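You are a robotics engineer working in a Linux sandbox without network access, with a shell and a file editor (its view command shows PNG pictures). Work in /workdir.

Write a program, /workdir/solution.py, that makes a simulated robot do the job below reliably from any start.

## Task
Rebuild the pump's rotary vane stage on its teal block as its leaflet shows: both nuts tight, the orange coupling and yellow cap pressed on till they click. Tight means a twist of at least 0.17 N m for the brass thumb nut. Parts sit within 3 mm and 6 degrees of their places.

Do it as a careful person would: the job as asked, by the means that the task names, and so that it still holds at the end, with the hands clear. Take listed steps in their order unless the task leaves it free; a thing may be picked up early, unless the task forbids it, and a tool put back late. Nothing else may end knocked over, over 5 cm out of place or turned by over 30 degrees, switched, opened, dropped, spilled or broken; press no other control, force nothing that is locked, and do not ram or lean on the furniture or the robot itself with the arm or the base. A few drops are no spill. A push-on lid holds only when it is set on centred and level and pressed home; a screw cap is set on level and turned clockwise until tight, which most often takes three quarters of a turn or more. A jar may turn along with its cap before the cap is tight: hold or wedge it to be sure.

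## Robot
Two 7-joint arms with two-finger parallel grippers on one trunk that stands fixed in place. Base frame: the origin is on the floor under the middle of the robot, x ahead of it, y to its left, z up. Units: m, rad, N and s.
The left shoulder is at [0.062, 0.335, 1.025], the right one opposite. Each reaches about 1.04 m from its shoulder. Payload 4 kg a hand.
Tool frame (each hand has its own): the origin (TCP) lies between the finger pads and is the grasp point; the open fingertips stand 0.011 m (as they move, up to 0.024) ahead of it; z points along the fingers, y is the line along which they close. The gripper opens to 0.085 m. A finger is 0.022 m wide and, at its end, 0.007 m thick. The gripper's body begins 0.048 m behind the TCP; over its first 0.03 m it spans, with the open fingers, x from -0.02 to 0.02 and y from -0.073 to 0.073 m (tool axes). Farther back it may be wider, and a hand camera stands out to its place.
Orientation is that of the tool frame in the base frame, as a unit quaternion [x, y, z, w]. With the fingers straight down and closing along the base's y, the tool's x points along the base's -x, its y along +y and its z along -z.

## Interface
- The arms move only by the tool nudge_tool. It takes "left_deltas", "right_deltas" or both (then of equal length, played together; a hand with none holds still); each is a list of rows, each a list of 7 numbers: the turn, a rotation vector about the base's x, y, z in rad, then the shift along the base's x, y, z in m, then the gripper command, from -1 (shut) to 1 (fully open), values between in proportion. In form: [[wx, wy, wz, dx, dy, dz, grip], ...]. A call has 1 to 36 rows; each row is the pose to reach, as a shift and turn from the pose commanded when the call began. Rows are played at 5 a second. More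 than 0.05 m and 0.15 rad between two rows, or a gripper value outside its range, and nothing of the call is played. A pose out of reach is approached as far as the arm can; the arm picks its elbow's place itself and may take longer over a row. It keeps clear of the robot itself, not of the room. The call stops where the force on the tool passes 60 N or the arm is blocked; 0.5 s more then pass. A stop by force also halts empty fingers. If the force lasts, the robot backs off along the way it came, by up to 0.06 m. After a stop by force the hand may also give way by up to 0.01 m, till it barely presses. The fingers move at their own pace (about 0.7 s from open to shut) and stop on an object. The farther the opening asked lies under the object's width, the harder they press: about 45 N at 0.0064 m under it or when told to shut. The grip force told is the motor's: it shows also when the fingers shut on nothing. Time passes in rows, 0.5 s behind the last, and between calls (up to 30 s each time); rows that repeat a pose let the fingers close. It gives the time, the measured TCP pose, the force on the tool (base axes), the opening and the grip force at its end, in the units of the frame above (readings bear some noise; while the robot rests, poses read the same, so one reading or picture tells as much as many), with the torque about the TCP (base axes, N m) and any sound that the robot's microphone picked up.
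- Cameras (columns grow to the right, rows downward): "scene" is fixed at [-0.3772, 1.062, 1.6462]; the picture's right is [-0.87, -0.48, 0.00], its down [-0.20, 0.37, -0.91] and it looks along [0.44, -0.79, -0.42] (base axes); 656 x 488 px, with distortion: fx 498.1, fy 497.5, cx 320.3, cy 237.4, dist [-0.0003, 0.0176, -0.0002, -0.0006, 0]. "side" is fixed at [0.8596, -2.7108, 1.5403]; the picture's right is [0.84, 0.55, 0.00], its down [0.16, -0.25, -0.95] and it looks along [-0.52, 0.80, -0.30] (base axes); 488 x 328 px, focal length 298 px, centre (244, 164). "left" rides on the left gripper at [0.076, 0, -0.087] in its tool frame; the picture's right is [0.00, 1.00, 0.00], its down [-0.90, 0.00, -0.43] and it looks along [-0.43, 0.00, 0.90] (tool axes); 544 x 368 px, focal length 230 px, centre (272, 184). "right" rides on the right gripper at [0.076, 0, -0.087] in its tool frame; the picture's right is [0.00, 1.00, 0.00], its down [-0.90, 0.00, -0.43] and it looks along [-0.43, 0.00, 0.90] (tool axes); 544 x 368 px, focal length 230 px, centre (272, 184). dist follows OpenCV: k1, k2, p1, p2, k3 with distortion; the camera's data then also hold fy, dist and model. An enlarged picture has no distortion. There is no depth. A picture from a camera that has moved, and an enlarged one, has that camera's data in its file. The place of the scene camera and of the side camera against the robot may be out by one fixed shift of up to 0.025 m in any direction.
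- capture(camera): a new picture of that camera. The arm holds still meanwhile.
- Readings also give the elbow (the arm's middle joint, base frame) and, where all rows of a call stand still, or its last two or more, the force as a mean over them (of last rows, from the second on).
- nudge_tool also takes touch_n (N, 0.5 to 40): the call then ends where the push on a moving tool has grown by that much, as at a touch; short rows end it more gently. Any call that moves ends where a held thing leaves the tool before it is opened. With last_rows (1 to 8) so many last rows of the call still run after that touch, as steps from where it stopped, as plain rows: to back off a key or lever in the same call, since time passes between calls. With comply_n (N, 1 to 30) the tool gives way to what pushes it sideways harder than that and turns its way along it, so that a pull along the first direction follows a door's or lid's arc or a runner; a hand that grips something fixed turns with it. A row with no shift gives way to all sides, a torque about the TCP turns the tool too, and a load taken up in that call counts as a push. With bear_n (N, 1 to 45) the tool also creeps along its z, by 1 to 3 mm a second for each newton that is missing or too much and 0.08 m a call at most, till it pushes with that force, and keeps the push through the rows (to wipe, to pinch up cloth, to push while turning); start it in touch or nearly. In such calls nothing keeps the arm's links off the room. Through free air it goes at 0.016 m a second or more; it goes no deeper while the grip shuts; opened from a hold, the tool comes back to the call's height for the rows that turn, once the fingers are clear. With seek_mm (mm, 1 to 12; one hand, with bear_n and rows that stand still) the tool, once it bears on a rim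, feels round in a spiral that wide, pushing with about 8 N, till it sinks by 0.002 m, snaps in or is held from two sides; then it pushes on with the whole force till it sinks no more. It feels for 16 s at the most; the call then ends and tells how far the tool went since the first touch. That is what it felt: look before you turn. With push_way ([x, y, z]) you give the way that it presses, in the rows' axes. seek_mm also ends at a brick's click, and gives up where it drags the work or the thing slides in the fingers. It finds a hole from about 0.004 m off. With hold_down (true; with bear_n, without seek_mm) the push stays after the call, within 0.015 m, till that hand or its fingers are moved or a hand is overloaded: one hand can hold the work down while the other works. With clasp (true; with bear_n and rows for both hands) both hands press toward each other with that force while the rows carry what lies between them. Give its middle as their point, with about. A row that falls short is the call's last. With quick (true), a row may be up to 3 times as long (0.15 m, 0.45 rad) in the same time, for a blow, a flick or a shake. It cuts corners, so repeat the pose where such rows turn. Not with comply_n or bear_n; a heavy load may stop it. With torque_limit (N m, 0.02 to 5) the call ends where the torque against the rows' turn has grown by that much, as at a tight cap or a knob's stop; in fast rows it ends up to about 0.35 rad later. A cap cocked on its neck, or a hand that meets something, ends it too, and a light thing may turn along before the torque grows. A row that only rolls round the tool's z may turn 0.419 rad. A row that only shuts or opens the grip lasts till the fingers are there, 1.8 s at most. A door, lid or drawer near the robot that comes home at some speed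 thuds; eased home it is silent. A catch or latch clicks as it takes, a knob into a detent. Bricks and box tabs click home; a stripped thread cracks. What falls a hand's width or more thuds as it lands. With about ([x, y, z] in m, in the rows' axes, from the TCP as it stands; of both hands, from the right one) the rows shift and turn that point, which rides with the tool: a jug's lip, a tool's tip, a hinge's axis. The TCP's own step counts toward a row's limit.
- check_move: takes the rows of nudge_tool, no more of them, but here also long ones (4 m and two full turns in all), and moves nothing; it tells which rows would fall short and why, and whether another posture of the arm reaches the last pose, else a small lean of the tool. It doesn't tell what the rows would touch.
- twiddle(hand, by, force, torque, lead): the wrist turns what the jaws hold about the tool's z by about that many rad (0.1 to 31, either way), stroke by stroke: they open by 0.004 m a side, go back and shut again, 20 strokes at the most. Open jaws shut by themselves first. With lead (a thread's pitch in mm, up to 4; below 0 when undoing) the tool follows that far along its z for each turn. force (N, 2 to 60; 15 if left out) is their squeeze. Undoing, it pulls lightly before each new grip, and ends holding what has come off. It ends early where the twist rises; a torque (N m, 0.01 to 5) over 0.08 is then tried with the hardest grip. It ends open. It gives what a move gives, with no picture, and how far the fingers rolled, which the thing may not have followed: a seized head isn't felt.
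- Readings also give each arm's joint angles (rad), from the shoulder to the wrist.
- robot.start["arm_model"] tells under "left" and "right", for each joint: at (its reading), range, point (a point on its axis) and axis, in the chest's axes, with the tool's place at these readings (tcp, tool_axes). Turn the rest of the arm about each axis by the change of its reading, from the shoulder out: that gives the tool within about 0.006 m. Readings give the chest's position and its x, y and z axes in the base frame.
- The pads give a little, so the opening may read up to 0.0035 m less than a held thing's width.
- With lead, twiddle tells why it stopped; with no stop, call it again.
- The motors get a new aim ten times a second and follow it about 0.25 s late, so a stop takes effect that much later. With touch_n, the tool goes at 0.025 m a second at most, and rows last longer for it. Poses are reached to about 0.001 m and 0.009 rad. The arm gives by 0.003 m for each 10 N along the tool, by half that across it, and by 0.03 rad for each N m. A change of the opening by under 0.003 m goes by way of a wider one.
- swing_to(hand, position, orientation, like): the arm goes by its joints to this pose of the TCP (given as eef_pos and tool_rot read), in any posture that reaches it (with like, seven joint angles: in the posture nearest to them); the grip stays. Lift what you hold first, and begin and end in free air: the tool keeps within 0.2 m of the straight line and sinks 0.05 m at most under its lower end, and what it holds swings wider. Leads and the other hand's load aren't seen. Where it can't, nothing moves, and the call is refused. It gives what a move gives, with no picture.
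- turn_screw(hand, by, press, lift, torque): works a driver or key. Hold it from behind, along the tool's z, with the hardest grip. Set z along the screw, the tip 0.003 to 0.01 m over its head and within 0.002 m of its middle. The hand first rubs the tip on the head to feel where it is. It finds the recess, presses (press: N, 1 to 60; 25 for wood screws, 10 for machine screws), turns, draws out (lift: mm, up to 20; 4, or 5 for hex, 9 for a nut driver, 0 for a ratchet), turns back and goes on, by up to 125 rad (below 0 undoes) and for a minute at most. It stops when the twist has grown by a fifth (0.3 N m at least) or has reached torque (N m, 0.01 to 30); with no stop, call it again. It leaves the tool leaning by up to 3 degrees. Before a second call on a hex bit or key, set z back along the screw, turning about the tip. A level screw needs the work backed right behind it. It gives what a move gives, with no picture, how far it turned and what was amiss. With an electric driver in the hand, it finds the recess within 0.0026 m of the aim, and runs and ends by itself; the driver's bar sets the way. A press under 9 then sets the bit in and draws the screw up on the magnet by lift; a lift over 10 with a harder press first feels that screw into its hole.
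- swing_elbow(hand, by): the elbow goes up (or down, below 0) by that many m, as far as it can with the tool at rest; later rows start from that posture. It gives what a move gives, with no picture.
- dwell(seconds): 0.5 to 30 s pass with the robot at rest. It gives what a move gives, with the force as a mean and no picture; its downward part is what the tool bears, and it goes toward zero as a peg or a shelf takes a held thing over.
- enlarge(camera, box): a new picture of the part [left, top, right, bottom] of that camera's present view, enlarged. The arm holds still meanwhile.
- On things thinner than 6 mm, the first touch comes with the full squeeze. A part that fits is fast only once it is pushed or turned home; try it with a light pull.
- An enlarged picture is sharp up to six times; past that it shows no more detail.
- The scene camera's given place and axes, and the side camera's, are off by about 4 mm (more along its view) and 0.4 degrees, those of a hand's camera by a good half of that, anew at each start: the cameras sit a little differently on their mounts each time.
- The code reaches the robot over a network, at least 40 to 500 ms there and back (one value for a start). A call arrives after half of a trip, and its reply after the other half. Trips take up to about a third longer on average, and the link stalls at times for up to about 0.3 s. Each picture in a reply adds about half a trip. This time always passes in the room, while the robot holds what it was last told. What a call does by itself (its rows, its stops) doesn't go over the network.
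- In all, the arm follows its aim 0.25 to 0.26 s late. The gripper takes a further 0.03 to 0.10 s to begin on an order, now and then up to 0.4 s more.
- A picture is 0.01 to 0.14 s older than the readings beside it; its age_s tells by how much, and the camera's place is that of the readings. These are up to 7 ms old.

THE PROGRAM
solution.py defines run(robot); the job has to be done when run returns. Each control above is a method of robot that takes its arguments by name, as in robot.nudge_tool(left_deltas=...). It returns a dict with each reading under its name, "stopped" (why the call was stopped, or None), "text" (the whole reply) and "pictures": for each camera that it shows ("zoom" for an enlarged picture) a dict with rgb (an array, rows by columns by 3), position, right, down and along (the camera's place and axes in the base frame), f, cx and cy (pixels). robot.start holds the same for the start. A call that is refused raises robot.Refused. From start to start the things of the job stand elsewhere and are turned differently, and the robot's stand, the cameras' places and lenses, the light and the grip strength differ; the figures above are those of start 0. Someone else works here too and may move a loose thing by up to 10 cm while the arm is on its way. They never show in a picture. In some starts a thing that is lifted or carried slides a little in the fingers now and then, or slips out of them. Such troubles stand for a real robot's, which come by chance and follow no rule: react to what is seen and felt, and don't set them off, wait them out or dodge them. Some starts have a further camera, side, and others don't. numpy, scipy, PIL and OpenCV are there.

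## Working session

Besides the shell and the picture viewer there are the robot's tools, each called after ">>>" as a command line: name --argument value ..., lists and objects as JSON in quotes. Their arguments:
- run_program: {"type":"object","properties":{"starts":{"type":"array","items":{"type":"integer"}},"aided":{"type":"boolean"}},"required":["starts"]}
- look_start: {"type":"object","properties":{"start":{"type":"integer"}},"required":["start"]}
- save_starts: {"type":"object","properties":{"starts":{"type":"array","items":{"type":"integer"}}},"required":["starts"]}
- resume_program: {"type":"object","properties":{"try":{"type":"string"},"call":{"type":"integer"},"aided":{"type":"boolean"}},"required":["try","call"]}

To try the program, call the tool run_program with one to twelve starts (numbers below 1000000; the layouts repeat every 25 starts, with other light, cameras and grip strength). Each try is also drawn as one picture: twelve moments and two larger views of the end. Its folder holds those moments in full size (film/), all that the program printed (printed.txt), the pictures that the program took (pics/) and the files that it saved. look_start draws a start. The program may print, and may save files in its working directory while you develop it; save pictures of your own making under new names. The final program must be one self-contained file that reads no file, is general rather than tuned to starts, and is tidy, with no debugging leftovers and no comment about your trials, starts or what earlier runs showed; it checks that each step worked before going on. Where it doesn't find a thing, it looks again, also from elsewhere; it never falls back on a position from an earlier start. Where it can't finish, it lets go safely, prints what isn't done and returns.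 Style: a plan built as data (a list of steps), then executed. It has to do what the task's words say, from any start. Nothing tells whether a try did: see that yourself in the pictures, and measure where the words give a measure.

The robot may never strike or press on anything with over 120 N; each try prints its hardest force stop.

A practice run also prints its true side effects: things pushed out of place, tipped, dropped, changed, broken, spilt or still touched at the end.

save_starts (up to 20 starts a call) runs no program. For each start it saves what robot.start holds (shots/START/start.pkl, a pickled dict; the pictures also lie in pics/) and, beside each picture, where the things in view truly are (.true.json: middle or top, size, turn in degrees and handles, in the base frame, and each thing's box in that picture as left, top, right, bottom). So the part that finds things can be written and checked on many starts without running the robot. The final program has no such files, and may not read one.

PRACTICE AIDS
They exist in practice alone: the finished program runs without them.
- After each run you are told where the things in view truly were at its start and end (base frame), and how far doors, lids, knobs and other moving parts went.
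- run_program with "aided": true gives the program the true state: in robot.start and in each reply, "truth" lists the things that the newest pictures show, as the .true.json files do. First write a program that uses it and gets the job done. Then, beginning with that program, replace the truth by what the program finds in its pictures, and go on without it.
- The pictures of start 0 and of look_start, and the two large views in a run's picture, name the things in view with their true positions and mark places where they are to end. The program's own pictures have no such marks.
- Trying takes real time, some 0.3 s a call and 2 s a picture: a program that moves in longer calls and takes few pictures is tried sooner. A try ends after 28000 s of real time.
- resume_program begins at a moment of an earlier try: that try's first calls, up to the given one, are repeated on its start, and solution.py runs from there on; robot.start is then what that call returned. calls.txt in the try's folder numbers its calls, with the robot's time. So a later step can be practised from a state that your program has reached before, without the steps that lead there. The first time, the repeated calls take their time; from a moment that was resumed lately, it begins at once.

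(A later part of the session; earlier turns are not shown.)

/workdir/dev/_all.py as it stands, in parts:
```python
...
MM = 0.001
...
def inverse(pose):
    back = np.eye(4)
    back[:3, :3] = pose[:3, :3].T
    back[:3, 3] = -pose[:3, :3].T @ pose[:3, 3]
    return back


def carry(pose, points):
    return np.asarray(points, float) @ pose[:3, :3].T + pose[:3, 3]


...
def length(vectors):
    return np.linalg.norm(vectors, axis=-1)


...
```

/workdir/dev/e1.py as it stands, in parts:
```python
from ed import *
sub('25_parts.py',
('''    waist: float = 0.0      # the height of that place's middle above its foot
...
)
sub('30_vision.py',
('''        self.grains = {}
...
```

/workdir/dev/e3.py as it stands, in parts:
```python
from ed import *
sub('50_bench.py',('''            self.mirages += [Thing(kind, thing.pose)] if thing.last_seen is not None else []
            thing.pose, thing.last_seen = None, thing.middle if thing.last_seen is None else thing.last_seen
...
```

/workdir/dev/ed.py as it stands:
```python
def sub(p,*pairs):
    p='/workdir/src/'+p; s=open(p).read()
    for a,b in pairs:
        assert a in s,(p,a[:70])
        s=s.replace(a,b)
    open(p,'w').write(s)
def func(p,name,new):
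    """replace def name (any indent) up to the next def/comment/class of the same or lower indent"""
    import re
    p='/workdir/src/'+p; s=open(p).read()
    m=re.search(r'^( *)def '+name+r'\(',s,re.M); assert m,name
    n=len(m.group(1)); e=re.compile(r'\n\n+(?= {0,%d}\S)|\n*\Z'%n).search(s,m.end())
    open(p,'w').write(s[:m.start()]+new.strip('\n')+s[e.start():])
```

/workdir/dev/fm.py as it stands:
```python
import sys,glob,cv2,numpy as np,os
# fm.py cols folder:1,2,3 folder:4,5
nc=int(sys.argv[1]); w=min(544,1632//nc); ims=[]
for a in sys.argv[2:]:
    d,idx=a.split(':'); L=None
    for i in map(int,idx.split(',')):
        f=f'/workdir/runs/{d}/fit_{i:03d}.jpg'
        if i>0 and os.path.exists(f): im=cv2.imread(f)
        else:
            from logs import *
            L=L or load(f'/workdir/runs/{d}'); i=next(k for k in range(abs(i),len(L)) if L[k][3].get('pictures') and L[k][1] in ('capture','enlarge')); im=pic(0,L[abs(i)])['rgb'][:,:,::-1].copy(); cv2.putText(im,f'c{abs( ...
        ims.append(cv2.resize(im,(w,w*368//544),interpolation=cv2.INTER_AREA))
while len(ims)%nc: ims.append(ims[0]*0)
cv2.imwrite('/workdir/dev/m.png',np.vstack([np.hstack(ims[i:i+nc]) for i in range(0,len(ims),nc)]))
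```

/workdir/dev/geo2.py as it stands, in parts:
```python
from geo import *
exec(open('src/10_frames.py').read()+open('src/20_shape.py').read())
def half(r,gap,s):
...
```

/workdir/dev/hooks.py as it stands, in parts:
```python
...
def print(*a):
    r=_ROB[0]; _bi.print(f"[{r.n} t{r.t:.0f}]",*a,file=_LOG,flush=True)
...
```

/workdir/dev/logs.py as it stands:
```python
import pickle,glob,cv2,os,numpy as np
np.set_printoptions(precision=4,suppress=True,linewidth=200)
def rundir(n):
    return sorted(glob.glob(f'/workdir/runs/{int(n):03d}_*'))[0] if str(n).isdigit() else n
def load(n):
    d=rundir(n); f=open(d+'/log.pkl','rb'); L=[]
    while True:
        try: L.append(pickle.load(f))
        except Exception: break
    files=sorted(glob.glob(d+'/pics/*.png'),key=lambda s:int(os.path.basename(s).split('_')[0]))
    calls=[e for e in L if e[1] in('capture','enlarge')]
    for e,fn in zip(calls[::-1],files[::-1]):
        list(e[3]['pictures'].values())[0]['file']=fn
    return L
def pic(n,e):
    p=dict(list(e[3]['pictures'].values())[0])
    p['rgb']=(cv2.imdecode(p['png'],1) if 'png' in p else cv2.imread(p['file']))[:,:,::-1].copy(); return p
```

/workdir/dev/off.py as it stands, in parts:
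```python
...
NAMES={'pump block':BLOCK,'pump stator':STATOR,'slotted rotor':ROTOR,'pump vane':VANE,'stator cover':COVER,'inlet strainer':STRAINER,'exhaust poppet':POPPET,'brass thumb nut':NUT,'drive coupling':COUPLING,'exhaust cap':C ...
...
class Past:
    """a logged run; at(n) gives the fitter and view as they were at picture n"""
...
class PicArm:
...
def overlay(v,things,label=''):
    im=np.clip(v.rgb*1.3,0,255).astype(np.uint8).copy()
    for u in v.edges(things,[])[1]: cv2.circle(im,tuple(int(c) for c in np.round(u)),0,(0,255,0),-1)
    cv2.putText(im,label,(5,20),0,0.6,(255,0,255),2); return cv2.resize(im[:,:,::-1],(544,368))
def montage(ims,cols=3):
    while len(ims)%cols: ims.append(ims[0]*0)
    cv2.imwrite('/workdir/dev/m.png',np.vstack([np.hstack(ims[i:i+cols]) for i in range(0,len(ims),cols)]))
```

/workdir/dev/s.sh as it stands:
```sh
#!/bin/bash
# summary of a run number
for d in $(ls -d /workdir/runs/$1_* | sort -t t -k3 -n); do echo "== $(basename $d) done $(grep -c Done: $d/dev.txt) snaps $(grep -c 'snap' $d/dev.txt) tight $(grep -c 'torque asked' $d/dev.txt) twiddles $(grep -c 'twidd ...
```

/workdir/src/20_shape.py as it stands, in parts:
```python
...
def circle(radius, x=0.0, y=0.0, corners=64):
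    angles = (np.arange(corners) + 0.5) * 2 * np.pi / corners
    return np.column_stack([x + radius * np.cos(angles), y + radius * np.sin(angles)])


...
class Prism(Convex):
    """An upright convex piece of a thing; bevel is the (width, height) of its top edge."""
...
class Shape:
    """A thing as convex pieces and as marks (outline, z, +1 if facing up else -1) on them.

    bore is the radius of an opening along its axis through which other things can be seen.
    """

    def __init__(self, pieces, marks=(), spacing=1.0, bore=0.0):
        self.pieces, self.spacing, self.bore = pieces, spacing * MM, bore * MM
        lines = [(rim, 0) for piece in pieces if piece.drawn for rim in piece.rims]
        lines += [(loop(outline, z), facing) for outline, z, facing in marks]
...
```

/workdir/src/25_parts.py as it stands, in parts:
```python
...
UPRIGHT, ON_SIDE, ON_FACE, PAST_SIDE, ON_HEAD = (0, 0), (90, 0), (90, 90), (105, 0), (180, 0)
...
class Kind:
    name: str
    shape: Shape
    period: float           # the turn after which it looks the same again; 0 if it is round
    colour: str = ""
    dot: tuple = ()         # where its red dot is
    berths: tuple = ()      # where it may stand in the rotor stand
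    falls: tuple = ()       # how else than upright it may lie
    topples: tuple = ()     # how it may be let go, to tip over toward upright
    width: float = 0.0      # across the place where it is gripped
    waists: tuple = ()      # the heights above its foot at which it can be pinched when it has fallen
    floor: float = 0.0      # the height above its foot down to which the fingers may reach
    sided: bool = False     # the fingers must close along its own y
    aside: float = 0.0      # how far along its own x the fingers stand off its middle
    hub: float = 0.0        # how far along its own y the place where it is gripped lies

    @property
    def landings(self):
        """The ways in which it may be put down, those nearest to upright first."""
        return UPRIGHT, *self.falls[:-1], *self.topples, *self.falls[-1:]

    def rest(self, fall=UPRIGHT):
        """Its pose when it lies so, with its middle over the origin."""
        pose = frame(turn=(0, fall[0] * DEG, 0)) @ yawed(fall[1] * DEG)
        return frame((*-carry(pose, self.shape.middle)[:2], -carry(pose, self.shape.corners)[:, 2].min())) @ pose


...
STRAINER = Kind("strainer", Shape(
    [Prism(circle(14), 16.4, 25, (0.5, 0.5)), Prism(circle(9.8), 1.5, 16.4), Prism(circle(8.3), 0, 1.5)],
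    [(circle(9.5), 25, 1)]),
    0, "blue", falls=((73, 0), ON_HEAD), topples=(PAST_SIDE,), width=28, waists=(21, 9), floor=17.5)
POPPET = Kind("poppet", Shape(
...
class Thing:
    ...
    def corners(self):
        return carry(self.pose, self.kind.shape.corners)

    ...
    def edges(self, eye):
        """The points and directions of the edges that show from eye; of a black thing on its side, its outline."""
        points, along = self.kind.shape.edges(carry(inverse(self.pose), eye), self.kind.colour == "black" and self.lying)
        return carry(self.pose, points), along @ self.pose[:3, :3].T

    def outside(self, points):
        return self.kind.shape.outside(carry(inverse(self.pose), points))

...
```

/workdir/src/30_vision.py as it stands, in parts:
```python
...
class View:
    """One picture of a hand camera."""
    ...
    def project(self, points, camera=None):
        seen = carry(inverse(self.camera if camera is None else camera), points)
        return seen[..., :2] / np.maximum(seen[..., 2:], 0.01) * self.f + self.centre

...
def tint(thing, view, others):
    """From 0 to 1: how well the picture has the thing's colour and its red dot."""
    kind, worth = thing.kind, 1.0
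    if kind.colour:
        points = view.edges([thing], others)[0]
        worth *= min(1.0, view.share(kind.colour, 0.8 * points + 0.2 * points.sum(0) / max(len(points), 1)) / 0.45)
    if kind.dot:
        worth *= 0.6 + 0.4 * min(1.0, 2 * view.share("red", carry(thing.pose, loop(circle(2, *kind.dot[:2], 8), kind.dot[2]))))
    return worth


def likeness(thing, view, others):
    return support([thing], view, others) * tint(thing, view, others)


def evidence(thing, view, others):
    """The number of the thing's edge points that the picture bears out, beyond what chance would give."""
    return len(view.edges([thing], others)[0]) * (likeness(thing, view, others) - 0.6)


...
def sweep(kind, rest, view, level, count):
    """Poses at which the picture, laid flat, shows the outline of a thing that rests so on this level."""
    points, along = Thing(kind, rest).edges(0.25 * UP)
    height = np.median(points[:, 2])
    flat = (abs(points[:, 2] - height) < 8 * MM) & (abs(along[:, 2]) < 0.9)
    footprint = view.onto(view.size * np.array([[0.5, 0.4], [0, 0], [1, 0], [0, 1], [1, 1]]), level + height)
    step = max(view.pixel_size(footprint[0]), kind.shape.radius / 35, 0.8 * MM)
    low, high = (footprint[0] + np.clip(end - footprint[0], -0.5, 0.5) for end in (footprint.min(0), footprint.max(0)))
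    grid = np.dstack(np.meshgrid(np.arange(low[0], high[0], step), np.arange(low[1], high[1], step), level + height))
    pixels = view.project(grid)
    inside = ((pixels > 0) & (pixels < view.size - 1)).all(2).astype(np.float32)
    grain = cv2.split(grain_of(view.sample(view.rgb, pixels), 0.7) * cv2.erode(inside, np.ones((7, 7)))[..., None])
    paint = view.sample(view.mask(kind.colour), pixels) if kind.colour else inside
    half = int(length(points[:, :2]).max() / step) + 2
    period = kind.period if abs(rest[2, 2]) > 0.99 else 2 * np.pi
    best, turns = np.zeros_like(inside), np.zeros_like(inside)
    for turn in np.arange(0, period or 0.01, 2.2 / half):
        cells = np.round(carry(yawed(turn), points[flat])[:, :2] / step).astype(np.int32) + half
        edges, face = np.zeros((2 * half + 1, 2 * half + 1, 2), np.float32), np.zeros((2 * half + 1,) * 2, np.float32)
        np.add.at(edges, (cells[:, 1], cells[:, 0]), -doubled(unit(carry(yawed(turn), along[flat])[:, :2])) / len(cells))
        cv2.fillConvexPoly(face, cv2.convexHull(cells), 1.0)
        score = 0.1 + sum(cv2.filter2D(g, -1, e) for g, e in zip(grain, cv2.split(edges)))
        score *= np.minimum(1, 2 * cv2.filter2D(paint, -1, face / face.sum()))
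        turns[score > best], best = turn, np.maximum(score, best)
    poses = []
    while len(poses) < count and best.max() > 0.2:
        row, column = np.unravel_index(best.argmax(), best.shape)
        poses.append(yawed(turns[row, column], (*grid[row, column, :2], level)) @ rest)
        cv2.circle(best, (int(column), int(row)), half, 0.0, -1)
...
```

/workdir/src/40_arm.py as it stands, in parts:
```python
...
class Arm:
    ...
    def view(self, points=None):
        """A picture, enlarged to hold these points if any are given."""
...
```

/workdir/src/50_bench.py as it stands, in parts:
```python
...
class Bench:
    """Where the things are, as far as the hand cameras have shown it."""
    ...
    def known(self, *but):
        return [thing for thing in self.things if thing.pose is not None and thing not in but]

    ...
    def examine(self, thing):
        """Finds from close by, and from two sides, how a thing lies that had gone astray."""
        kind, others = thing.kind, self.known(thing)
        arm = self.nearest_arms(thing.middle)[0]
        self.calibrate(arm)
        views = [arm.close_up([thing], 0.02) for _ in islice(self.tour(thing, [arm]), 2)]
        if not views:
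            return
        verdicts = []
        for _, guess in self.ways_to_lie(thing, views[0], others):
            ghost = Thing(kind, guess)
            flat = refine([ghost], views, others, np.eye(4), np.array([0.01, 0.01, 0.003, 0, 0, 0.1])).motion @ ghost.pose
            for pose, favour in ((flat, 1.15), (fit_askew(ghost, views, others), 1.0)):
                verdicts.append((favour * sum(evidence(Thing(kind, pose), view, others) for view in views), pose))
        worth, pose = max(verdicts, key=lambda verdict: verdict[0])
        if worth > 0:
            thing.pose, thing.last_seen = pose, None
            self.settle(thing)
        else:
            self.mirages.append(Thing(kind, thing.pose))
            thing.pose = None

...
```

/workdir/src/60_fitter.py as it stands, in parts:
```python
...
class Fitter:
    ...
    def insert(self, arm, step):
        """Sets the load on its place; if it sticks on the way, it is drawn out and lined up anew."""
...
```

```bash
cd /workdir; dev/s.sh 037; grep -h "INSPECT vane\|INSPECT rotor\|WIPED" runs/037_start{77,1000,1018}/dev.txt | sed 's/  */ /g'
```

```text
== 037_start77 done 11 snaps 2 tight 2 twiddles 6 seeks 0 [329 t898] END cpu 61.832
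[1 t8] UNWIND left [2.16 -0.48 1.67 1.65 0.48 1.46 2.61] [-0.6 0.08 0.01 1.74 0. 1.31 0.] None
[148 t276] WIPED
== 037_start80 done 11 snaps 2 tight 2 twiddles 6 seeks 2 [371 t873] END cpu 78.769
[68 t111] HOLD False [1.66 0.04 6.59] [0.37 0.09 1.79] q=0.93 0.0577
[73 t124] SETDOWN stator [450. -360. 739.61] yaw -90.0 tilt 0.0
== 037_start1000 done 11 snaps 2 tight 2 twiddles 6 seeks 0 [396 t1102] END cpu 96.76
[1 t8] UNWIND left [2.12 -0.74 1.26 1.6 0.72 1.76 2.34] [-0.53 0.08 0.09 1.75 -0.01 1.31 0.02] None
[143 t292] WIPED
[160 t331] SETDOWN vane [555. 15. 740.22] yaw 150.0 tilt 0.0
[194 t390] HOLD False [0.82 -0.02 -1.24] [0.07 0.09 -0.44] q=0.92 0.0241
[360 t1029] the cap does not show where it was
[370 t1050] EXAMINE cap [579.31 143.66 740.22] yaw 2.2 tilt 0.0
== 037_start1008 done 11 snaps 2 tight 2 twiddles 6 seeks 0 [350 t785] END cpu 60.957
[1 t8] UNWIND left [2.37 -0.78 1.37 1.5 0.78 1.76 2.25] [-0.53 0.08 0.09 1.75 -0. 1.31 0.01] None
[72 t109] SETDOWN stator [525. 30. 740.54] yaw -60.0 tilt 0.0
== 037_start1016 done 11 snaps 2 tight 2 twiddles 6 seeks 1 [378 t895] END cpu 72.288
[1 t8] UNWIND left [2.31 -0.77 1.34 1.53 0.76 1.76 2.27] [-0.55 0.08 0.07 1.74 -0.01 1.31 0.01] None
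[137 t219] WIPED
== 037_start1018 done 11 snaps 2 tight 2 twiddles 6 seeks 0 [350 t816] END cpu 65.216
[1 t8] UNWIND left [2.35 -0.78 1.38 1.55 0.78 1.72 2.24] [-0.55 0.09 0.07 1.74 -0.01 1.32 0.01] None
[118 t170] WIPED
[156 t223] WIPED
== 037_start1025 done 8 snaps 1 tight 2 twiddles 6 seeks 0 [489 t1092] END cpu 183.3
[1 t8] UNWIND left [2.23 -0.76 1.29 1.54 0.74 1.78 2.3] [-0.54 0.08 0.08 1.75 -0.01 1.31 0.02] None
[86 t122] HOLD False [-0.12 0.01 0.05] [-1.67 -0.03 3.95] q=0.81 0.0101
[137 t198] WIPED
[156 t234] WIPED
[173 t262] SETDOWN vane [555. 15. 738.91] yaw 120.0 tilt 0.0
[343 t811] the strainer has slipped out of the fingers
[362 t846] EXAMINE strainer [427.42 216.9 739.44] yaw 0.0 tilt 3.7
[370 t859] the strainer is not between the fingers, which shut to 20 mm
[380 t877] EXAMINE strainer [430.01 215.48 739.5] yaw 0.9 tilt 4.1
[389 t895] the strainer is not between the fingers, which shut to 20 mm
[399 t914] EXAMINE strainer [428.62 214.52 739.67] yaw 0.9 tilt 5.3
[401 t921] the strainer does not show where it was
[411 t940] EXAMINE strainer [429.71 214.87 739.17] yaw 7.2 tilt 1.8
[420 t959] the strainer is not between the fingers, which shut to 20 mm
[430 t980] EXAMINE strainer [427.67 216.06 739.51] yaw 0.9 tilt 4.1
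[438 t996] the strainer is not between the fingers, which shut to 20 mm
[448 t1014] EXAMINE strainer [427.42 215.23 739.41] yaw -0.0 tilt 3.5
[456 t1026] the strainer is not between the fingers, which shut to 20 mm
[466 t1046] EXAMINE strainer [429.72 215.31 739.56] yaw 0.9 tilt 4.5
[470 t1056] the strainer does not show where it was
[480 t1074] EXAMINE strainer [431.43 215.47 738.99] yaw -0.0 tilt 0.6
[488 t1088] the strainer is not between the fingers, which shut to 20 mm
[488 t1088] Gave up: Trouble('9 tries did not do it')
[488 t1088] Not done: strainer into IN; poppet into OUT; cap pressed on over the poppet
== 037_start1033 done 11 snaps 2 tight 2 twiddles 6 seeks 0 [393 t1002] END cpu 86.93
[1 t8] UNWIND left [2.08 -0.76 1.22 1.63 0.72 1.76 2.33] [-0.57 0.08 0.05 1.75 0. 1.31 0.01] None
[69 t129] SETDOWN stator [495. 150. 739.66] yaw 30.0 tilt 0.0
[177 t305] WIPED
[191 t330] HOLD False [0.83 -0.04 3.04] [0.06 1.31 0.31] q=0.84 0.0233
[206 t352] the thumb nut does not show where it was
[219 t378] EXAMINE thumb nut [461.09 197.65 744.51] yaw -63.5 tilt 43.8
[235 t418] SETDOWN thumb nut [480. 150. 739.66] yaw -90.0 tilt 0.0
[88 t164] INSPECT rotor [ 0.26 -0.4 -1.8 ] yaw -0.3 tilt 0.4 q=0.88
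[113 t210] INSPECT vane [-0.8 0. 0. ] yaw -0.0 tilt 0.0 q=0.90
[136 t248] INSPECT vane [-1.6 0. 3. ] yaw -0.0 tilt 0.0 q=0.82
[148 t276] WIPED
[151 t279] INSPECT vane [-2. 0. 0.] yaw -0.0 tilt 0.0 q=0.90
[108 t219] INSPECT rotor [-0.03 -0.26 -1.73] yaw 0.1 tilt 0.5 q=0.87
[131 t264] INSPECT vane [ 1.2 -0. 0. ] yaw 0.0 tilt 0.0 q=0.85
[143 t292] WIPED
[146 t296] INSPECT vane [2. 0. 0.] yaw 0.0 tilt 0.0 q=0.83
[183 t368] INSPECT vane [0. 0. 0.] yaw 0.0 tilt 0.0 q=0.85
[83 t115] INSPECT rotor [ 0.12 0.19 -1.81] yaw 0.6 tilt 0.4 q=0.88
[106 t150] INSPECT vane [1.6 0. 3. ] yaw -0.0 tilt 0.0 q=0.81
[118 t170] WIPED
[121 t173] INSPECT vane [2.4 0. 3. ] yaw -0.0 tilt 0.0 q=0.77
[144 t201] INSPECT vane [-0.8 0. 0. ] yaw -0.0 tilt 0.0 q=0.89
[156 t223] WIPED
[159 t226] INSPECT vane [-2.4 0. 0. ] yaw -0.0 tilt 0.0 q=0.89
```

```bash
cd /workdir; python dev/fm.py 3 037_start1025:358,360,362,364,366,378; sed -n '/\[343 /,/\[372 /p' runs/037_start1025/dev.txt | sed 's/  */ /g' | cut -c1-150; cat dev/off.py
```

```text
[343 t811] the strainer has slipped out of the fingers
[348 t814] judge block 0.91 [709.45 117.96 738.91] yaw -138.3 tilt 0.0
[349 t814] judge rotor stand 1.00 [746.19 -13.72 738.91] yaw 141.4 tilt 0.0
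[350 t814] judge poppet 0.94 [700.19 -71.43 745.61] yaw 141.4 tilt 0.0
[351 t814] judge strainer 0.56 [418.01 218.03 748.59] yaw -11.8 tilt 73.0
[351 t814] judge strainer 0.55 [418.33 217.88 749.08] yaw -11.5 tilt 73.0
[351 t814] judge strainer 0.48 [442.6 212.9 739.31] yaw 0.0 tilt 0.0
[351 t814] judge strainer 0.41 [422.32 210.29 748.31] yaw 4.3 tilt 73.0
[351 t814] judge strainer 0.41 [440.49 213.39 763.84] yaw 180.0 tilt 180.0
[351 t814] fit strainer [ 0.45 -0.11 0.58] [-0.01 -0.14 -0.08] q=0.55 z=749.6
[352 t814] judge strainer 0.46 [434.81 214.7 763.43] yaw 180.0 tilt 180.0
[352 t814] judge strainer 0.69 [428.37 215.79 762.81] yaw 180.0 tilt 180.0
[352 t814] judge strainer 0.47 [441.52 213.07 737.9 ] yaw 0.0 tilt 0.0
[352 t814] judge strainer 0.45 [442.94 225.06 748.22] yaw -103.3 tilt 73.0
[352 t814] judge strainer 0.43 [440. 213.5 763.16] yaw 180.0 tilt 180.0
[352 t814] fit strainer [-0.28 0.05 -0.26] [ 0.23 1.08 -0. ] q=0.84 z=762.5
[357 t830] judge cap 0.97 [521.03 69.21 738.91] yaw 0.0 tilt 0.0
[358 t830] judge strainer 0.65 [417.78 221.62 747.67] yaw -29.7 tilt 73.0
[358 t830] judge strainer 0.64 [417.51 221.81 747.23] yaw -29.8 tilt 73.0
[358 t830] judge strainer 0.79 [438.42 209.75 738.17] yaw 0.0 tilt 0.0
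[358 t830] judge strainer 0.58 [419.41 223.39 747.98] yaw -37.3 tilt 73.0
[358 t830] judge strainer 0.45 [438.65 210.73 763.92] yaw 180.0 tilt 180.0
[358 t830] fit strainer [-6.48 3.64 -8.86] [ 0.43 1.71 -0.01] q=0.83 z=729.3
[362 t846] judge strainer 0.65 [429.94 215.82 728.64] yaw -0.0 tilt 1.8
[362 t846] judge strainer 0.61 [435.64 215.41 737.43] yaw 0.0 tilt 0.0
[362 t846] judge strainer 0.44 [416.55 221.74 748.1 ] yaw -18.0 tilt 73.0
[362 t846] judge strainer 0.44 [436.26 216.48 763.63] yaw 180.0 tilt 180.0
[362 t846] EXAMINE strainer [427.42 216.9 739.44] yaw 0.0 tilt 3.7
[362 t846] CHOOSE strainer ('left', 'twist 82 lean 6') 0.8s
[364 t852] fit strainer [3.42 3.06 0. ] [0. 0. 0.] q=0.55 z=739.4
[364 t852] fit strainer [3.93 3.8 0. ] [0. 0. 0.] q=0.65 z=739.4
[366 t854] fit strainer [2.61 2.08 0. ] [0. 0. 0.] q=0.43 z=739.4
[368 t856] feel 5 True [-0.01 -1.47 0.61] [-0.3 -0.1 -0.1]
[370 t859] the strainer is not between the fingers, which shut to 20 mm
[375 t865] judge cap 0.99 [521.33 70.53 738.91] yaw 0.0 tilt 0.0
[376 t865] judge strainer 0.77 [432.45 212.28 736.76] yaw 0.0 tilt 0.0
[380 t877] judge strainer 0.62 [436.6 214.3 734.47] yaw 0.0 tilt 0.0
[380 t877] judge strainer 0.58 [437.98 213.99 736.82] yaw 0.0 tilt 0.0
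[380 t877] judge strainer 0.44 [418.46 220.23 746.09] yaw -18.2 tilt 73.0
[380 t877] judge strainer 0.45 [437.44 211.88 763.67] yaw 180.0 tilt 180.0
[380 t877] EXAMINE strainer [430.01 215.48 739.5 ] yaw 0.9 tilt 4.1
[380 t877] CHOOSE strainer ('left', 'twist -79 lean 9') 0.8s
[383 t888] fit strainer [ 0.51 -3.33 0. ] [0. 0. 0.] q=0.62 z=739.5
[383 t888] fit strainer [ 1.25 -4.72 0. ] [0. 0. 0.] q=0.57 z=739.5
[385 t890] fit strainer [-0.85 -2.37 0. ] [0. 0. 0.] q=0.56 z=739.5
[387 t892] feel 5 True [-0.05 0.2 -0.2 ] [0. 0.4 0.9]
[389 t895] the strainer is not between the fingers, which shut to 20 mm
[394 t901] judge cap 0.99 [521.16 70.48 738.91] yaw 0.0 tilt 0.0
[395 t901] judge strainer 0.73 [430.48 211.62 736.99] yaw 0.0 tilt 0.0
[399 t914] judge strainer 0.65 [435.81 213.76 734.82] yaw 0.0 tilt 0.0
[399 t914] judge strainer 0.60 [437.04 213.46 737.06] yaw 0.0 tilt 0.0
[399 t914] judge strainer 0.43 [420.11 222.6 748.4 ] yaw -26.3 tilt 73.0
[399 t914] judge strainer 0.50 [436.35 211.5 763.82] yaw 180.0 tilt 180.0
[399 t914] EXAMINE strainer [428.62 214.52 739.67] yaw 0.9 tilt 5.3
[399 t914] CHOOSE strainer ('left', 'twist 51 lean 3') 0.7s
[401 t921] fit strainer [3.41 2.99 0. ] [0. 0. 0.] q=0.51 z=739.7
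[401 t921] fit strainer [5.18 2.05 0. ] [0. 0. 0.] q=0.59 z=739.7
[401 t921] the strainer does not show where it was
[406 t925] judge cap 0.98 [521.26 70.42 738.91] yaw 0.0 tilt 0.0
[407 t925] judge strainer 0.60 [430.27 215.15 763.77] yaw 180.0 tilt 180.0
[407 t925] judge strainer 0.61 [430.28 215.15 763.74] yaw 180.0 tilt 180.0
[407 t925] judge strainer 0.75 [432.02 211.14 737.82] yaw 0.0 tilt 0.0
[407 t925] judge strainer 0.39 [422.79 204.3 748.27] yaw 35.7 tilt 73.0
[407 t925] judge strainer 0.60 [430.31 215.13 763.79] yaw 180.0 tilt 180.0
[407 t925] fit strainer [-0.51 1.65 -3.28] [6.53 2.03 1.02] q=0.76 z=734.7
[411 t940] judge strainer 0.65 [436.73 216.45 733.67] yaw 5.5 tilt 8.2
[411 t940] judge strainer 0.56 [437.16 213.27 737.35] yaw 0.0 tilt 0.0
[411 t940] judge strainer 0.40 [420.97 222.84 749. ] yaw -25.7 tilt 73.0
[411 t940] judge strainer 0.49 [437.81 214.73 763.44] yaw 180.0 tilt 180.0
[411 t940] EXAMINE strainer [429.71 214.87 739.17] yaw 7.2 tilt 1.8
[411 t940] CHOOSE strainer ('left', 'twist -117 lean 10') 1.0s
[414 t953] fit strainer [-2.74 -1.78 0. ] [0. 0. 0.] q=0.63 z=739.2
[414 t953] fit strainer [-2.46 -1.89 0. ] [0. 0. 0.] q=0.56 z=739.2
[416 t954] fit strainer [-1.08 -1.41 0. ] [0. 0. 0.] q=0.48 z=739.2
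[418 t957] feel 5 True [ 0.53 0.96 -0.01] [ 0.6 0.5 -0.3]
[420 t959] the strainer is not between the fingers, which shut to 20 mm
[425 t966] judge cap 0.98 [521.3 70.7 738.91] yaw 0.0 tilt 0.0
[426 t966] judge strainer 0.77 [430.65 212.45 736.43] yaw 0.0 tilt 0.0
[430 t980] judge strainer 0.60 [434.44 214.93 734.81] yaw 0.0 tilt 0.0
[430 t980] judge strainer 0.63 [435.36 214.68 736.27] yaw 0.0 tilt 0.0
[430 t980] judge strainer 0.45 [416.82 220.94 747.6 ] yaw -18.2 tilt 73.0
[430 t980] judge strainer 0.48 [437.22 215.7 764.71] yaw 180.0 tilt 180.0
[430 t980] EXAMINE strainer [427.67 216.06 739.51] yaw 0.9 tilt 4.1
[430 t980] CHOOSE strainer ('left', 'twist -48 lean 7') 0.9s
[432 t989] fit strainer [ 2.88 -2.87 0. ] [0. 0. 0.] q=0.58 z=739.5
[432 t989] fit strainer [ 3.76 -3.97 0. ] [0. 0. 0.] q=0.63 z=739.5
[434 t991] fit strainer [-0.63 -0.94 0. ] [0. 0. 0.] q=0.56 z=739.5
[436 t994] feel 5 True [-0.78 -0.68 0.3 ] [ 0.1 -0.3 0.5]
[438 t996] the strainer is not between the fingers, which shut to 20 mm
[443 t1001] judge cap 0.98 [521.3 70.52 738.91] yaw 0.0 tilt 0.0
[444 t1001] judge strainer 0.73 [428.91 212.11 736.71] yaw 0.0 tilt 0.0
[448 t1014] judge strainer 0.54 [433.9 213.88 735.3 ] yaw 0.0 tilt 0.0
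[448 t1014] judge strainer 0.60 [435. 214.1 737.05] yaw 0.0 tilt 0.0
[448 t1014] judge strainer 0.43 [415.64 220.23 746.7 ] yaw -17.8 tilt 73.0
[448 t1014] judge strainer 0.46 [435.84 215.3 763.51] yaw 180.0 tilt 180.0
[448 t1014] EXAMINE strainer [427.42 215.23 739.41] yaw -0.0 tilt 3.5
[448 t1014] CHOOSE strainer ('left', 'twist 112 lean 8') 0.9s
[450 t1020] fit strainer [3.28 3.31 0. ] [0. 0. 0.] q=0.50 z=739.4
[450 t1020] fit strainer [1.9 5.17 0. ] [0. 0. 0.] q=0.65 z=739.4
[452 t1022] fit strainer [0.86 2.58 0. ] [0. 0. 0.] q=0.45 z=739.4
[454 t1024] feel 5 True [ 0.73 -0.59 0.62] [ 0.2 -0.2 0.6]
[456 t1026] the strainer is not between the fingers, which shut to 20 mm
[461 t1033] judge cap 0.99 [521.16 70.5 738.91] yaw 0.0 tilt 0.0
[462 t1033] judge strainer 0.76 [432.95 212.23 737.23] yaw 0.0 tilt 0.0
[466 t1046] judge strainer 0.58 [437.6 213.93 736.47] yaw 0.0 tilt 0.0
[466 t1046] judge strainer 0.58 [437.14 213.76 736. ] yaw 0.0 tilt 0.0
[466 t1046] judge strainer 0.46 [420.57 222.67 748.18] yaw -24.2 tilt 73.0
[466 t1046] judge strainer 0.43 [438.78 215.45 763.75] yaw 180.0 tilt 180.0
[466 t1046] EXAMINE strainer [429.72 215.31 739.56] yaw 0.9 tilt 4.5
[466 t1046] CHOOSE strainer ('left', 'twist 18 lean 4') 0.8s
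[468 t1054] fit strainer [2.28 0.08 0. ] [0. 0. 0.] q=0.46 z=739.6
[468 t1054] fit strainer [5.1 1.31 0. ] [0. 0. 0.] q=0.62 z=739.6
[470 t1056] fit strainer [1.62 0.04 0. ] [0. 0. 0.] q=0.41 z=739.6
[470 t1056] the strainer does not show where it was
[475 t1060] judge cap 0.99 [521.29 70.62 738.91] yaw 0.0 tilt 0.0
[476 t1060] judge strainer 0.71 [431.97 212.59 736.49] yaw 0.0 tilt 0.0
[480 t1074] judge strainer 0.57 [436.83 216.58 735.03] yaw 0.0 tilt 0.0
[480 t1074] judge strainer 0.58 [440.09 216.19 738.22] yaw 0.0 tilt 0.0
[480 t1074] judge strainer 0.36 [442.6 206.24 748.61] yaw 118.8 tilt 73.0
[480 t1074] judge strainer 0.53 [436.15 215.71 764.37] yaw 180.0 tilt 180.0
[480 t1074] EXAMINE strainer [431.43 215.47 738.99] yaw -0.0 tilt 0.6
[480 t1074] CHOOSE strainer ('left', 'twist -14 lean 7') 1.2s
[482 t1082] fit strainer [ 3.16 -1.06 0. ] [0. 0. 0.] q=0.52 z=739.0
[482 t1082] fit strainer [ 4.45 -1.17 0. ] [0. 0. 0.] q=0.61 z=739.0
[484 t1084] fit strainer [ 0.86 -0.61 0. ] [0. 0. 0.] q=0.48 z=739.0
[486 t1086] feel 5 True [-0.01 0.15 -0.71] [ 0.2 -0.3 -0.2]
[488 t1088] the strainer is not between the fingers, which shut to 20 mm
[488 t1088] Gave up: Trouble('9 tries did not do it')
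[488 t1088] Not done: strainer into IN; poppet into OUT; cap pressed on over the poppet
[489 t1092] END cpu 183.369087229
import sys,glob,pickle,json; sys.path.insert(0,'/workdir/dev')
from logs import *
import types
M=types.ModuleType('sol'); sys.modules['sol']=M
exec(compile(''.join(open(f).read() for f in sorted(glob.glob('/workdir/src/*.py'))),'/workdir/dev/_all.py','exec'),M.__dict__)
open('/workdir/dev/_all.py','w').write(''.join(open(f).read() for f in sorted(glob.glob('/workdir/src/*.py'))))
globals().update({k:v for k,v in M.__dict__.items() if not k.startswith('__')})
NAMES={'pump block':BLOCK,'pump stator':STATOR,'slotted rotor':ROTOR,'pump vane':VANE,'stator cover':COVER,'inlet strainer':STRAINER,'exhaust poppet':POPPET,'brass thumb nut':NUT,'drive coupling':COUPLING,'exhaust cap':CAP,'rotor stand':STAND}
class Fake:
    def __init__(s,start): s.start=start
def start(s): return pickle.load(open(f'/workdir/shots/{s}/start.pkl','rb'))
def truths(s):
    from lay import things
    return [Thing(NAMES[t['name']],yawed(t['yaw']*DEG,(*t['centre'][:2],t['foot_top_z'][0]))) for t in things(s) if t['name'] in NAMES]
class Past:
    """a logged run; at(n) gives the fitter and view as they were at picture n"""
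    def __init__(s,run):
        s.L=load('/workdir/runs/'+run)
        p=f'/workdir/runs/{run}/snaps.pkl'
        if os.path.exists(p):
            s.S={}; f=open(p,'rb')
            while True:
                try: n,v=pickle.load(f); s.S[n]=v
                except Exception: break
            c=None
            for v in s.S.values(): c=v['clutter']=c if v['clutter'] is None else v['clutter']
        else: s.S=pickle.load(open(f'/workdir/dev/tmp/{run}/snaps.pkl','rb'))
    def at(s,n):
        S=s.S[n]; f=Fitter(Fake(s.L[0][3]|{'pictures':{k:v|{'rgb':cv2.imdecode(v['png'],1)} for k,v in s.L[0][3]['pictures'].items()}}),PLAN); b=f.bench
        for t,(name,t_pose,fitted,last) in zip(b.things,S['things']):
            assert t.kind.name==name; t.pose,t.fitted,t.last_seen=t_pose,fitted,last
        b.table,b.clutter,b.ground=S['table'],S['clutter'],S['ground']
        arm=b.arms[S['side']=='right']; arm.mount=S['mount']; arm.hold=S['hold']; arm.load=None if S['load'] is None else b.things[S['load']]
        for a in b.arms: a.reply=[e[3] for e in s.L[:n] if 'left_eef_pos' in e[3]][-1]; a.rebase(); a.calibrated=True
        view=View(pic(0,s.L[n]),arm); arm.view=lambda *a: view
        return f,arm,view
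class PicArm:
    mount=CAMERA; width=0.04; load=None
def picview(run,n,width=0.04):
    f=glob.glob(f'/workdir/runs/{run}/pics/{n:03d}_*.png')[0]; a=PicArm(); a.width=width
    return View(json.load(open(f[:-3]+'json'))|{'rgb':cv2.imread(f)[:,:,::-1]},a)
def overlay(v,things,label=''):
    im=np.clip(v.rgb*1.3,0,255).astype(np.uint8).copy()
    for u in v.edges(things,[])[1]: cv2.circle(im,tuple(int(c) for c in np.round(u)),0,(0,255,0),-1)
    cv2.putText(im,label,(5,20),0,0.6,(255,0,255),2); return cv2.resize(im[:,:,::-1],(544,368))
def montage(ims,cols=3):
    while len(ims)%cols: ims.append(ims[0]*0)
    cv2.imwrite('/workdir/dev/m.png',np.vstack([np.hstack(ims[i:i+cols]) for i in range(0,len(ims),cols)]))
```

View /workdir/dev/m.png

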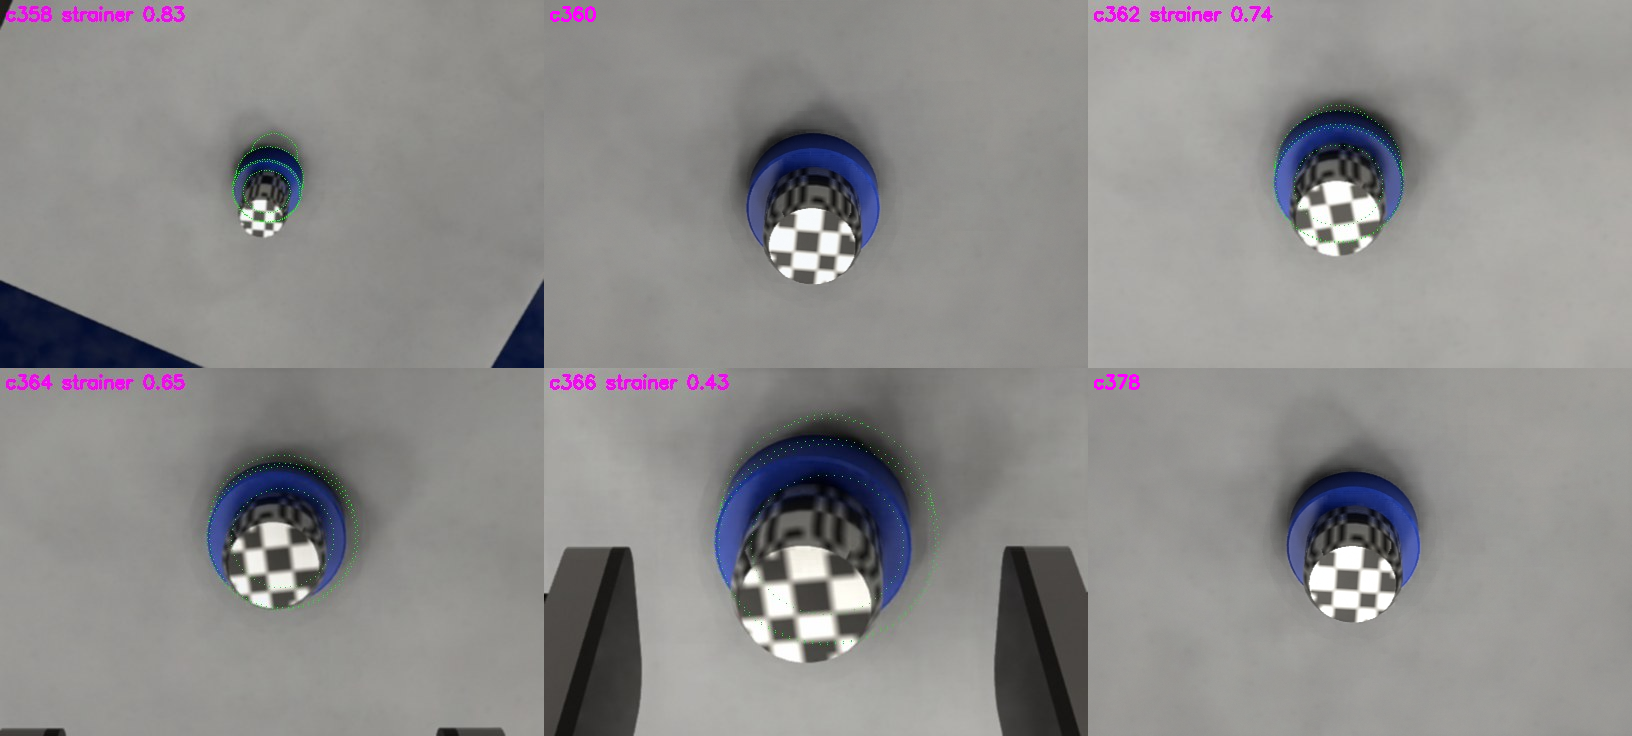

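```bash
cd /workdir/dev; cat > t26a.py <<'EOF'
from off import *
import os
out=[]
for d in sorted(glob.glob('/workdir/runs/0*_start*')):
    if not (os.path.exists(d+'/snaps.pkl') and os.path.exists(d+'/dev.txt')): continue
    ls=[l for l in open(d+'/dev.txt') if 'EXAMINE' in l]
    if not ls: continue
    try: P=Past(os.path.basename(d))
    except Exception as e: print(d,e); continue
    for l in ls:
        n=int(l[1:].split()[0]); name=l.split('EXAMINE ')[1].split(' [')[0].replace(' None','').strip()
        ks=[k for k in P.S if k<=n][-2:]
        ks=[k for k in ks if P.S[k]['why'] in('examine','<listcomp>')]
        if len(ks)<2 or ks[-1]!=n: continue
        S=P.S[n]
        out.append((os.path.basename(d),n,name,l.strip(),S['mount'],S['width'],S['table'],S['things'],[{k:v for k,v in pic(0,P.L[k]).items() if k!='rgb'} for k in ks]))
pickle.dump(out,open('tmp/exam.pkl','wb')); print(len(out),Counter(o[2] for o in out))
EOF
time python t26a.py
```

```text
241 Counter({'thumb nut': 50, 'vane': 43, 'stator': 43, 'strainer': 33, 'poppet': 18, 'coupling': 15, 'cover': 13, 'rotor': 11, 'cap': 10, 'rotor stand': 5})
real	0m8.121s
user	0m4.794s
sys	0m2.337s
```

```bash
cd /workdir/dev; cat > t26.py <<'EOF'
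from off import *
from multiprocessing import Pool
cv2.setNumThreads(1)
np.set_printoptions(precision=1,suppress=True,linewidth=200)
kinds={k.name:k for k in NAMES.values()}
E=pickle.load(open('tmp/exam.pkl','rb'))
def setup(i):
    run,n,name,line,mount,width,table,things,pics=E[i]
    a=PicArm(); a.mount=mount; a.width=width
    views=[View(p|{'rgb':cv2.imdecode(p['png'],1)[:,:,::-1]},a) for p in pics]
    b=Bench.__new__(Bench); b.things=[Thing(kinds[k],p,f,l) for k,p,f,l in things]; b.block,b.stand=b.things[:2]; b.table=table; b.mirages=[]
    t=min((t for t in b.things if t.kind.name==name and t.pose is not None),key=lambda t:length(views[0].project(t.middle)-views[0].size/2))
    return a,b,t,views
def one(i):
    a,b,t,views=setup(i); it=iter(views); a.close_up=lambda *x: next(it)
    b.nearest_arms=lambda p:[a]; b.calibrate=lambda x:None; b.tour=lambda *x:[a,a]
    b.examine(t)
    return t.pose,[0,0] if t.pose is None else [likeness(t,v,b.known(t)) for v in views]
if __name__=='__main__':
    sel=[i for i,e in enumerate(E) if len(sys.argv)<3 or e[2] in sys.argv[2:]]
    R=dict(zip(sel,Pool(2).map(one,sel,1))); pickle.dump(R,open(f'tmp/ex_{sys.argv[1]}.pkl','wb'))
    for k in kinds:
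        q=[np.mean(R[i][1]) for i in R if E[i][2]==k]
        if q: print(k,len(q),f'{np.mean(q):.3f}',[int(100*x) for x in sorted(q)[:14]])
EOF
export OMP_NUM_THREADS=1 OPENBLAS_NUM_THREADS=1; time python t26.py a
```

```text
Still running in the background as job /tmp/bash_jobs.1000/98d7fdd9923b (pid 10497).
```

```bash
cat /tmp/bash_jobs.1000/98d7fdd9923b/std*; cd /workdir/dev; cat > t27.py <<'EOF'
from t26 import *
# show: tag, indices | worst
tag=sys.argv[1]; R=pickle.load(open(f'tmp/ex_{tag}.pkl','rb'))
if sys.argv[2]=='worst':
    seen=set(); sel=[]
    for i in sorted(R,key=lambda i:np.mean(R[i][1])):
        if (E[i][0],E[i][2]) not in seen: seen.add((E[i][0],E[i][2])); sel.append(i)
    sel=sel[int(sys.argv[3]):int(sys.argv[4])]
else: sel=[int(x) for x in sys.argv[2:]]
ims=[]
for i in sel:
    a,b,t,views=setup(i)
    if R[i][0] is not None: t.pose=R[i][0]
    im=overlay(views[0],[t])[:,88:456].copy(); cv2.putText(im,f'{i} {E[i][2]} {np.mean(R[i][1]):.2f}',(5,25),0,0.8,(255,0,255),2); ims.append(cv2.resize(im,(270,270),interpolation=cv2.INTER_AREA))
montage(ims,6)
EOF
python t27.py a worst 0 24
```

```text
real	14m1.816s
user	27m30.464s
sys	0m3.141s
stator 43 0.753 [0, 0, 0, 0, 0, 0, 0, 25, 71, 83, 85, 86, 86, 86]
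rotor 11 0.765 [60, 61, 65, 71, 72, 81, 82, 83, 84, 88, 89]
vane 43 0.786 [38, 41, 42, 50, 55, 63, 65, 68, 72, 73, 73, 73, 75, 76]
cover 13 0.927 [73, 90, 91, 91, 91, 92, 94, 94, 96, 96, 97, 97, 97]
strainer 33 0.435 [0, 0, 13, 13, 13, 13, 13, 14, 14, 15, 15, 15, 16, 16]
poppet 18 0.810 [33, 45, 55, 70, 75, 79, 83, 84, 85, 85, 85, 87, 90, 98]
thumb nut 50 0.759 [43, 45, 46, 46, 48, 53, 54, 58, 63, 63, 65, 66, 68, 70]
coupling 15 0.799 [52, 64, 66, 70, 74, 75, 78, 81, 81, 85, 89, 90, 94, 96]
cap 10 0.842 [56, 70, 74, 84, 85, 86, 93, 95, 96, 98]
rotor stand 5 0.995 [98, 99, 99, 100, 100]
```

View /workdir/dev/m.png

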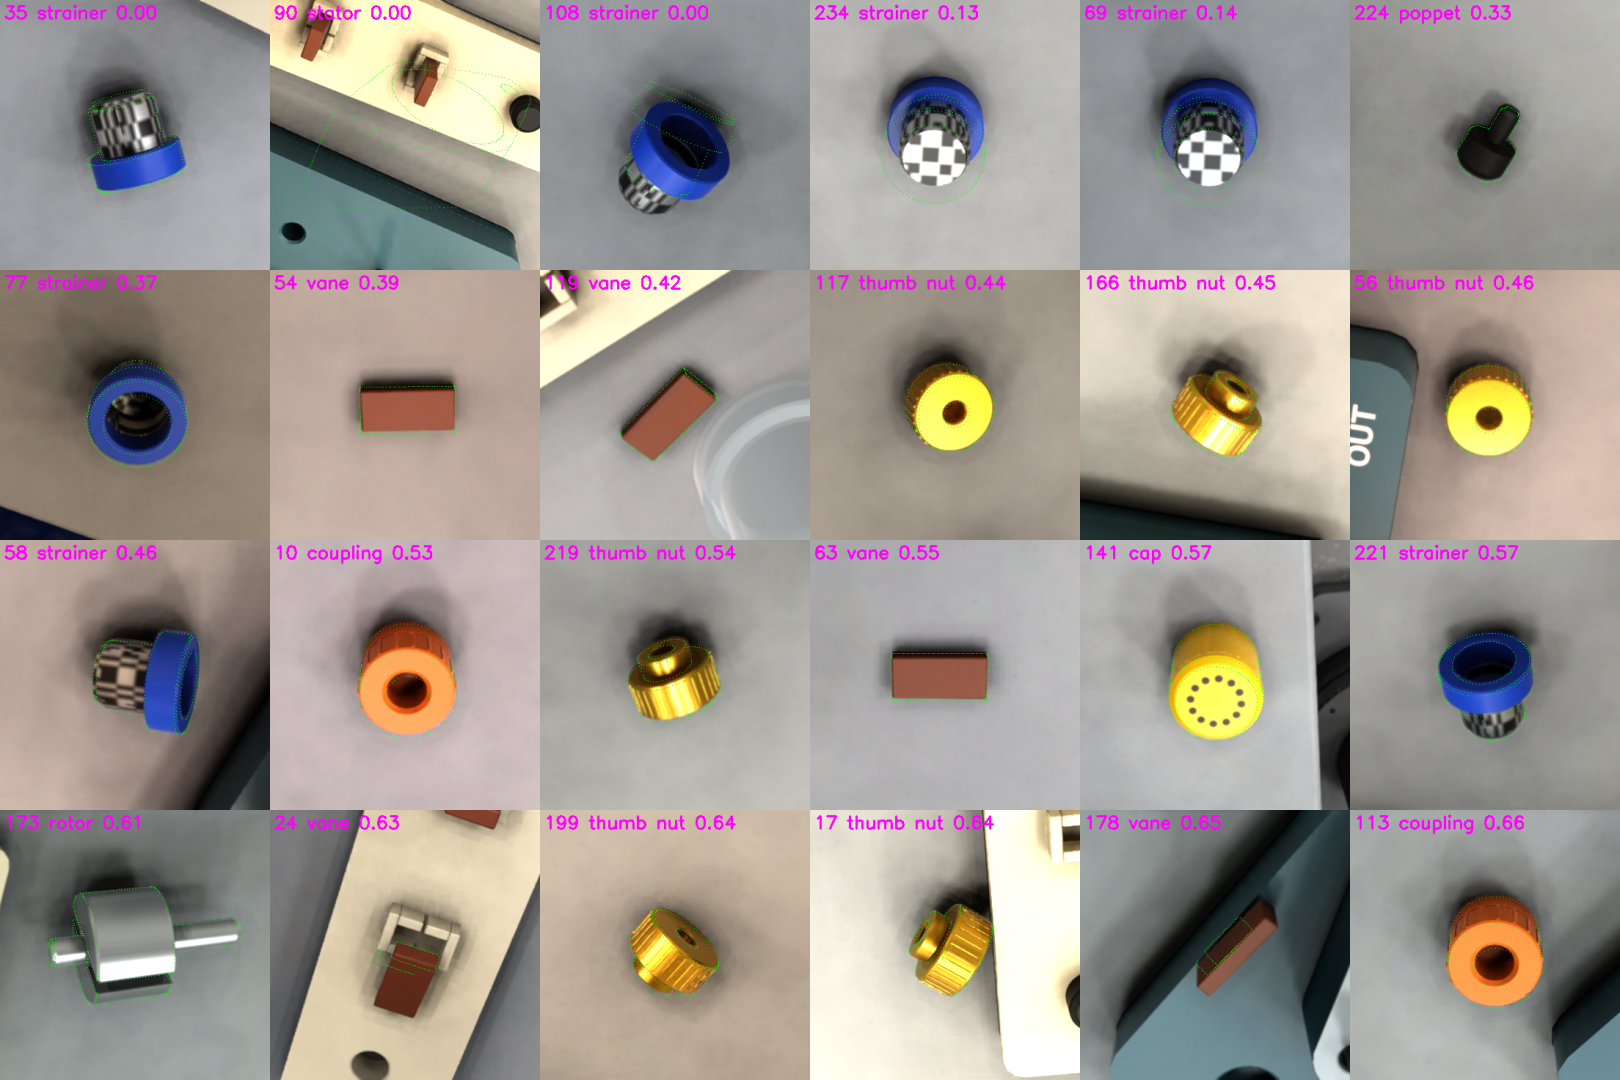

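```bash
cd /workdir/dev; cat > /tmp/e2.py <<'EOF'
import sys; sys.path.insert(0,'/workdir/dev')
from ed import *
sub('25_parts.py',
('''Prism(circle(9.8), 1.5, 16.4), Prism(circle(8.3), 0, 1.5)],
    [(circle(9.5), 25, 1)]),
    0, "blue", falls=((73, 0), ON_HEAD), topples=(PAST_SIDE,), width''',
'''Prism(circle(9.8), 1.5, 16.4), Prism(circle(8.3), 0, 1.5, drawn=False)],
    [(circle(9.5), 25, 1), (circle(8.3), 0, 0)]),
    0, "blue", bare=16, falls=((73, 0), ON_HEAD), topples=(PAST_SIDE,), width'''),
('''    dot: tuple = ()  ''','''    bare: float = -1.0      # the height above its foot up to which it lacks that colour
    dot: tuple = ()  '''),
('''    def outside(self, points):
        return self.kind.shape.outside(''','''    def coloured(self, points):
        return carry(inverse(self.pose), points)[:, 2] > self.kind.bare * MM

    def outside(self, points):
        return self.kind.shape.outside('''))
sub('20_shape.py',('(outline, z, +1 if facing up else -1)','(outline, z, facing: 1 up, -1 down, 0 all round)'))
sub('30_vision.py',
('''        points = view.edges([thing], others)[0]
        worth *=''','''        points = view.edges([thing], others)[0]
        points = points[thing.coloured(points)]
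        worth *='''),
('''    height = np.median(points[:, 2])
''','''    coloured = Thing(kind, rest).coloured(points)
    height = np.median(points[coloured, 2])
'''),
('cv2.convexHull(cells)','cv2.convexHull(cells[coloured[flat]])'))
sub('50_bench.py',
('''                verdicts.append((favour * sum(evidence(Thing(kind, pose), view, others) for view in views), pose))
''','''                sunk = Thing(kind, pose).corners[:, 2].min() < self.table - 5 * MM
                verdicts.append((0 if sunk else favour * sum(evidence(Thing(kind, pose), view, others) for view in views), pose))
'''))
EOF
python /tmp/e2.py; export OMP_NUM_THREADS=1 OPENBLAS_NUM_THREADS=1; time python t26.py b strainer; python t27.py b worst 0 18
```

```text
strainer 33 0.752 [37, 46, 48, 57, 57, 58, 64, 68, 71, 71, 72, 72, 75, 76]
real	1m5.145s
user	2m5.091s
sys	0m0.561s
```

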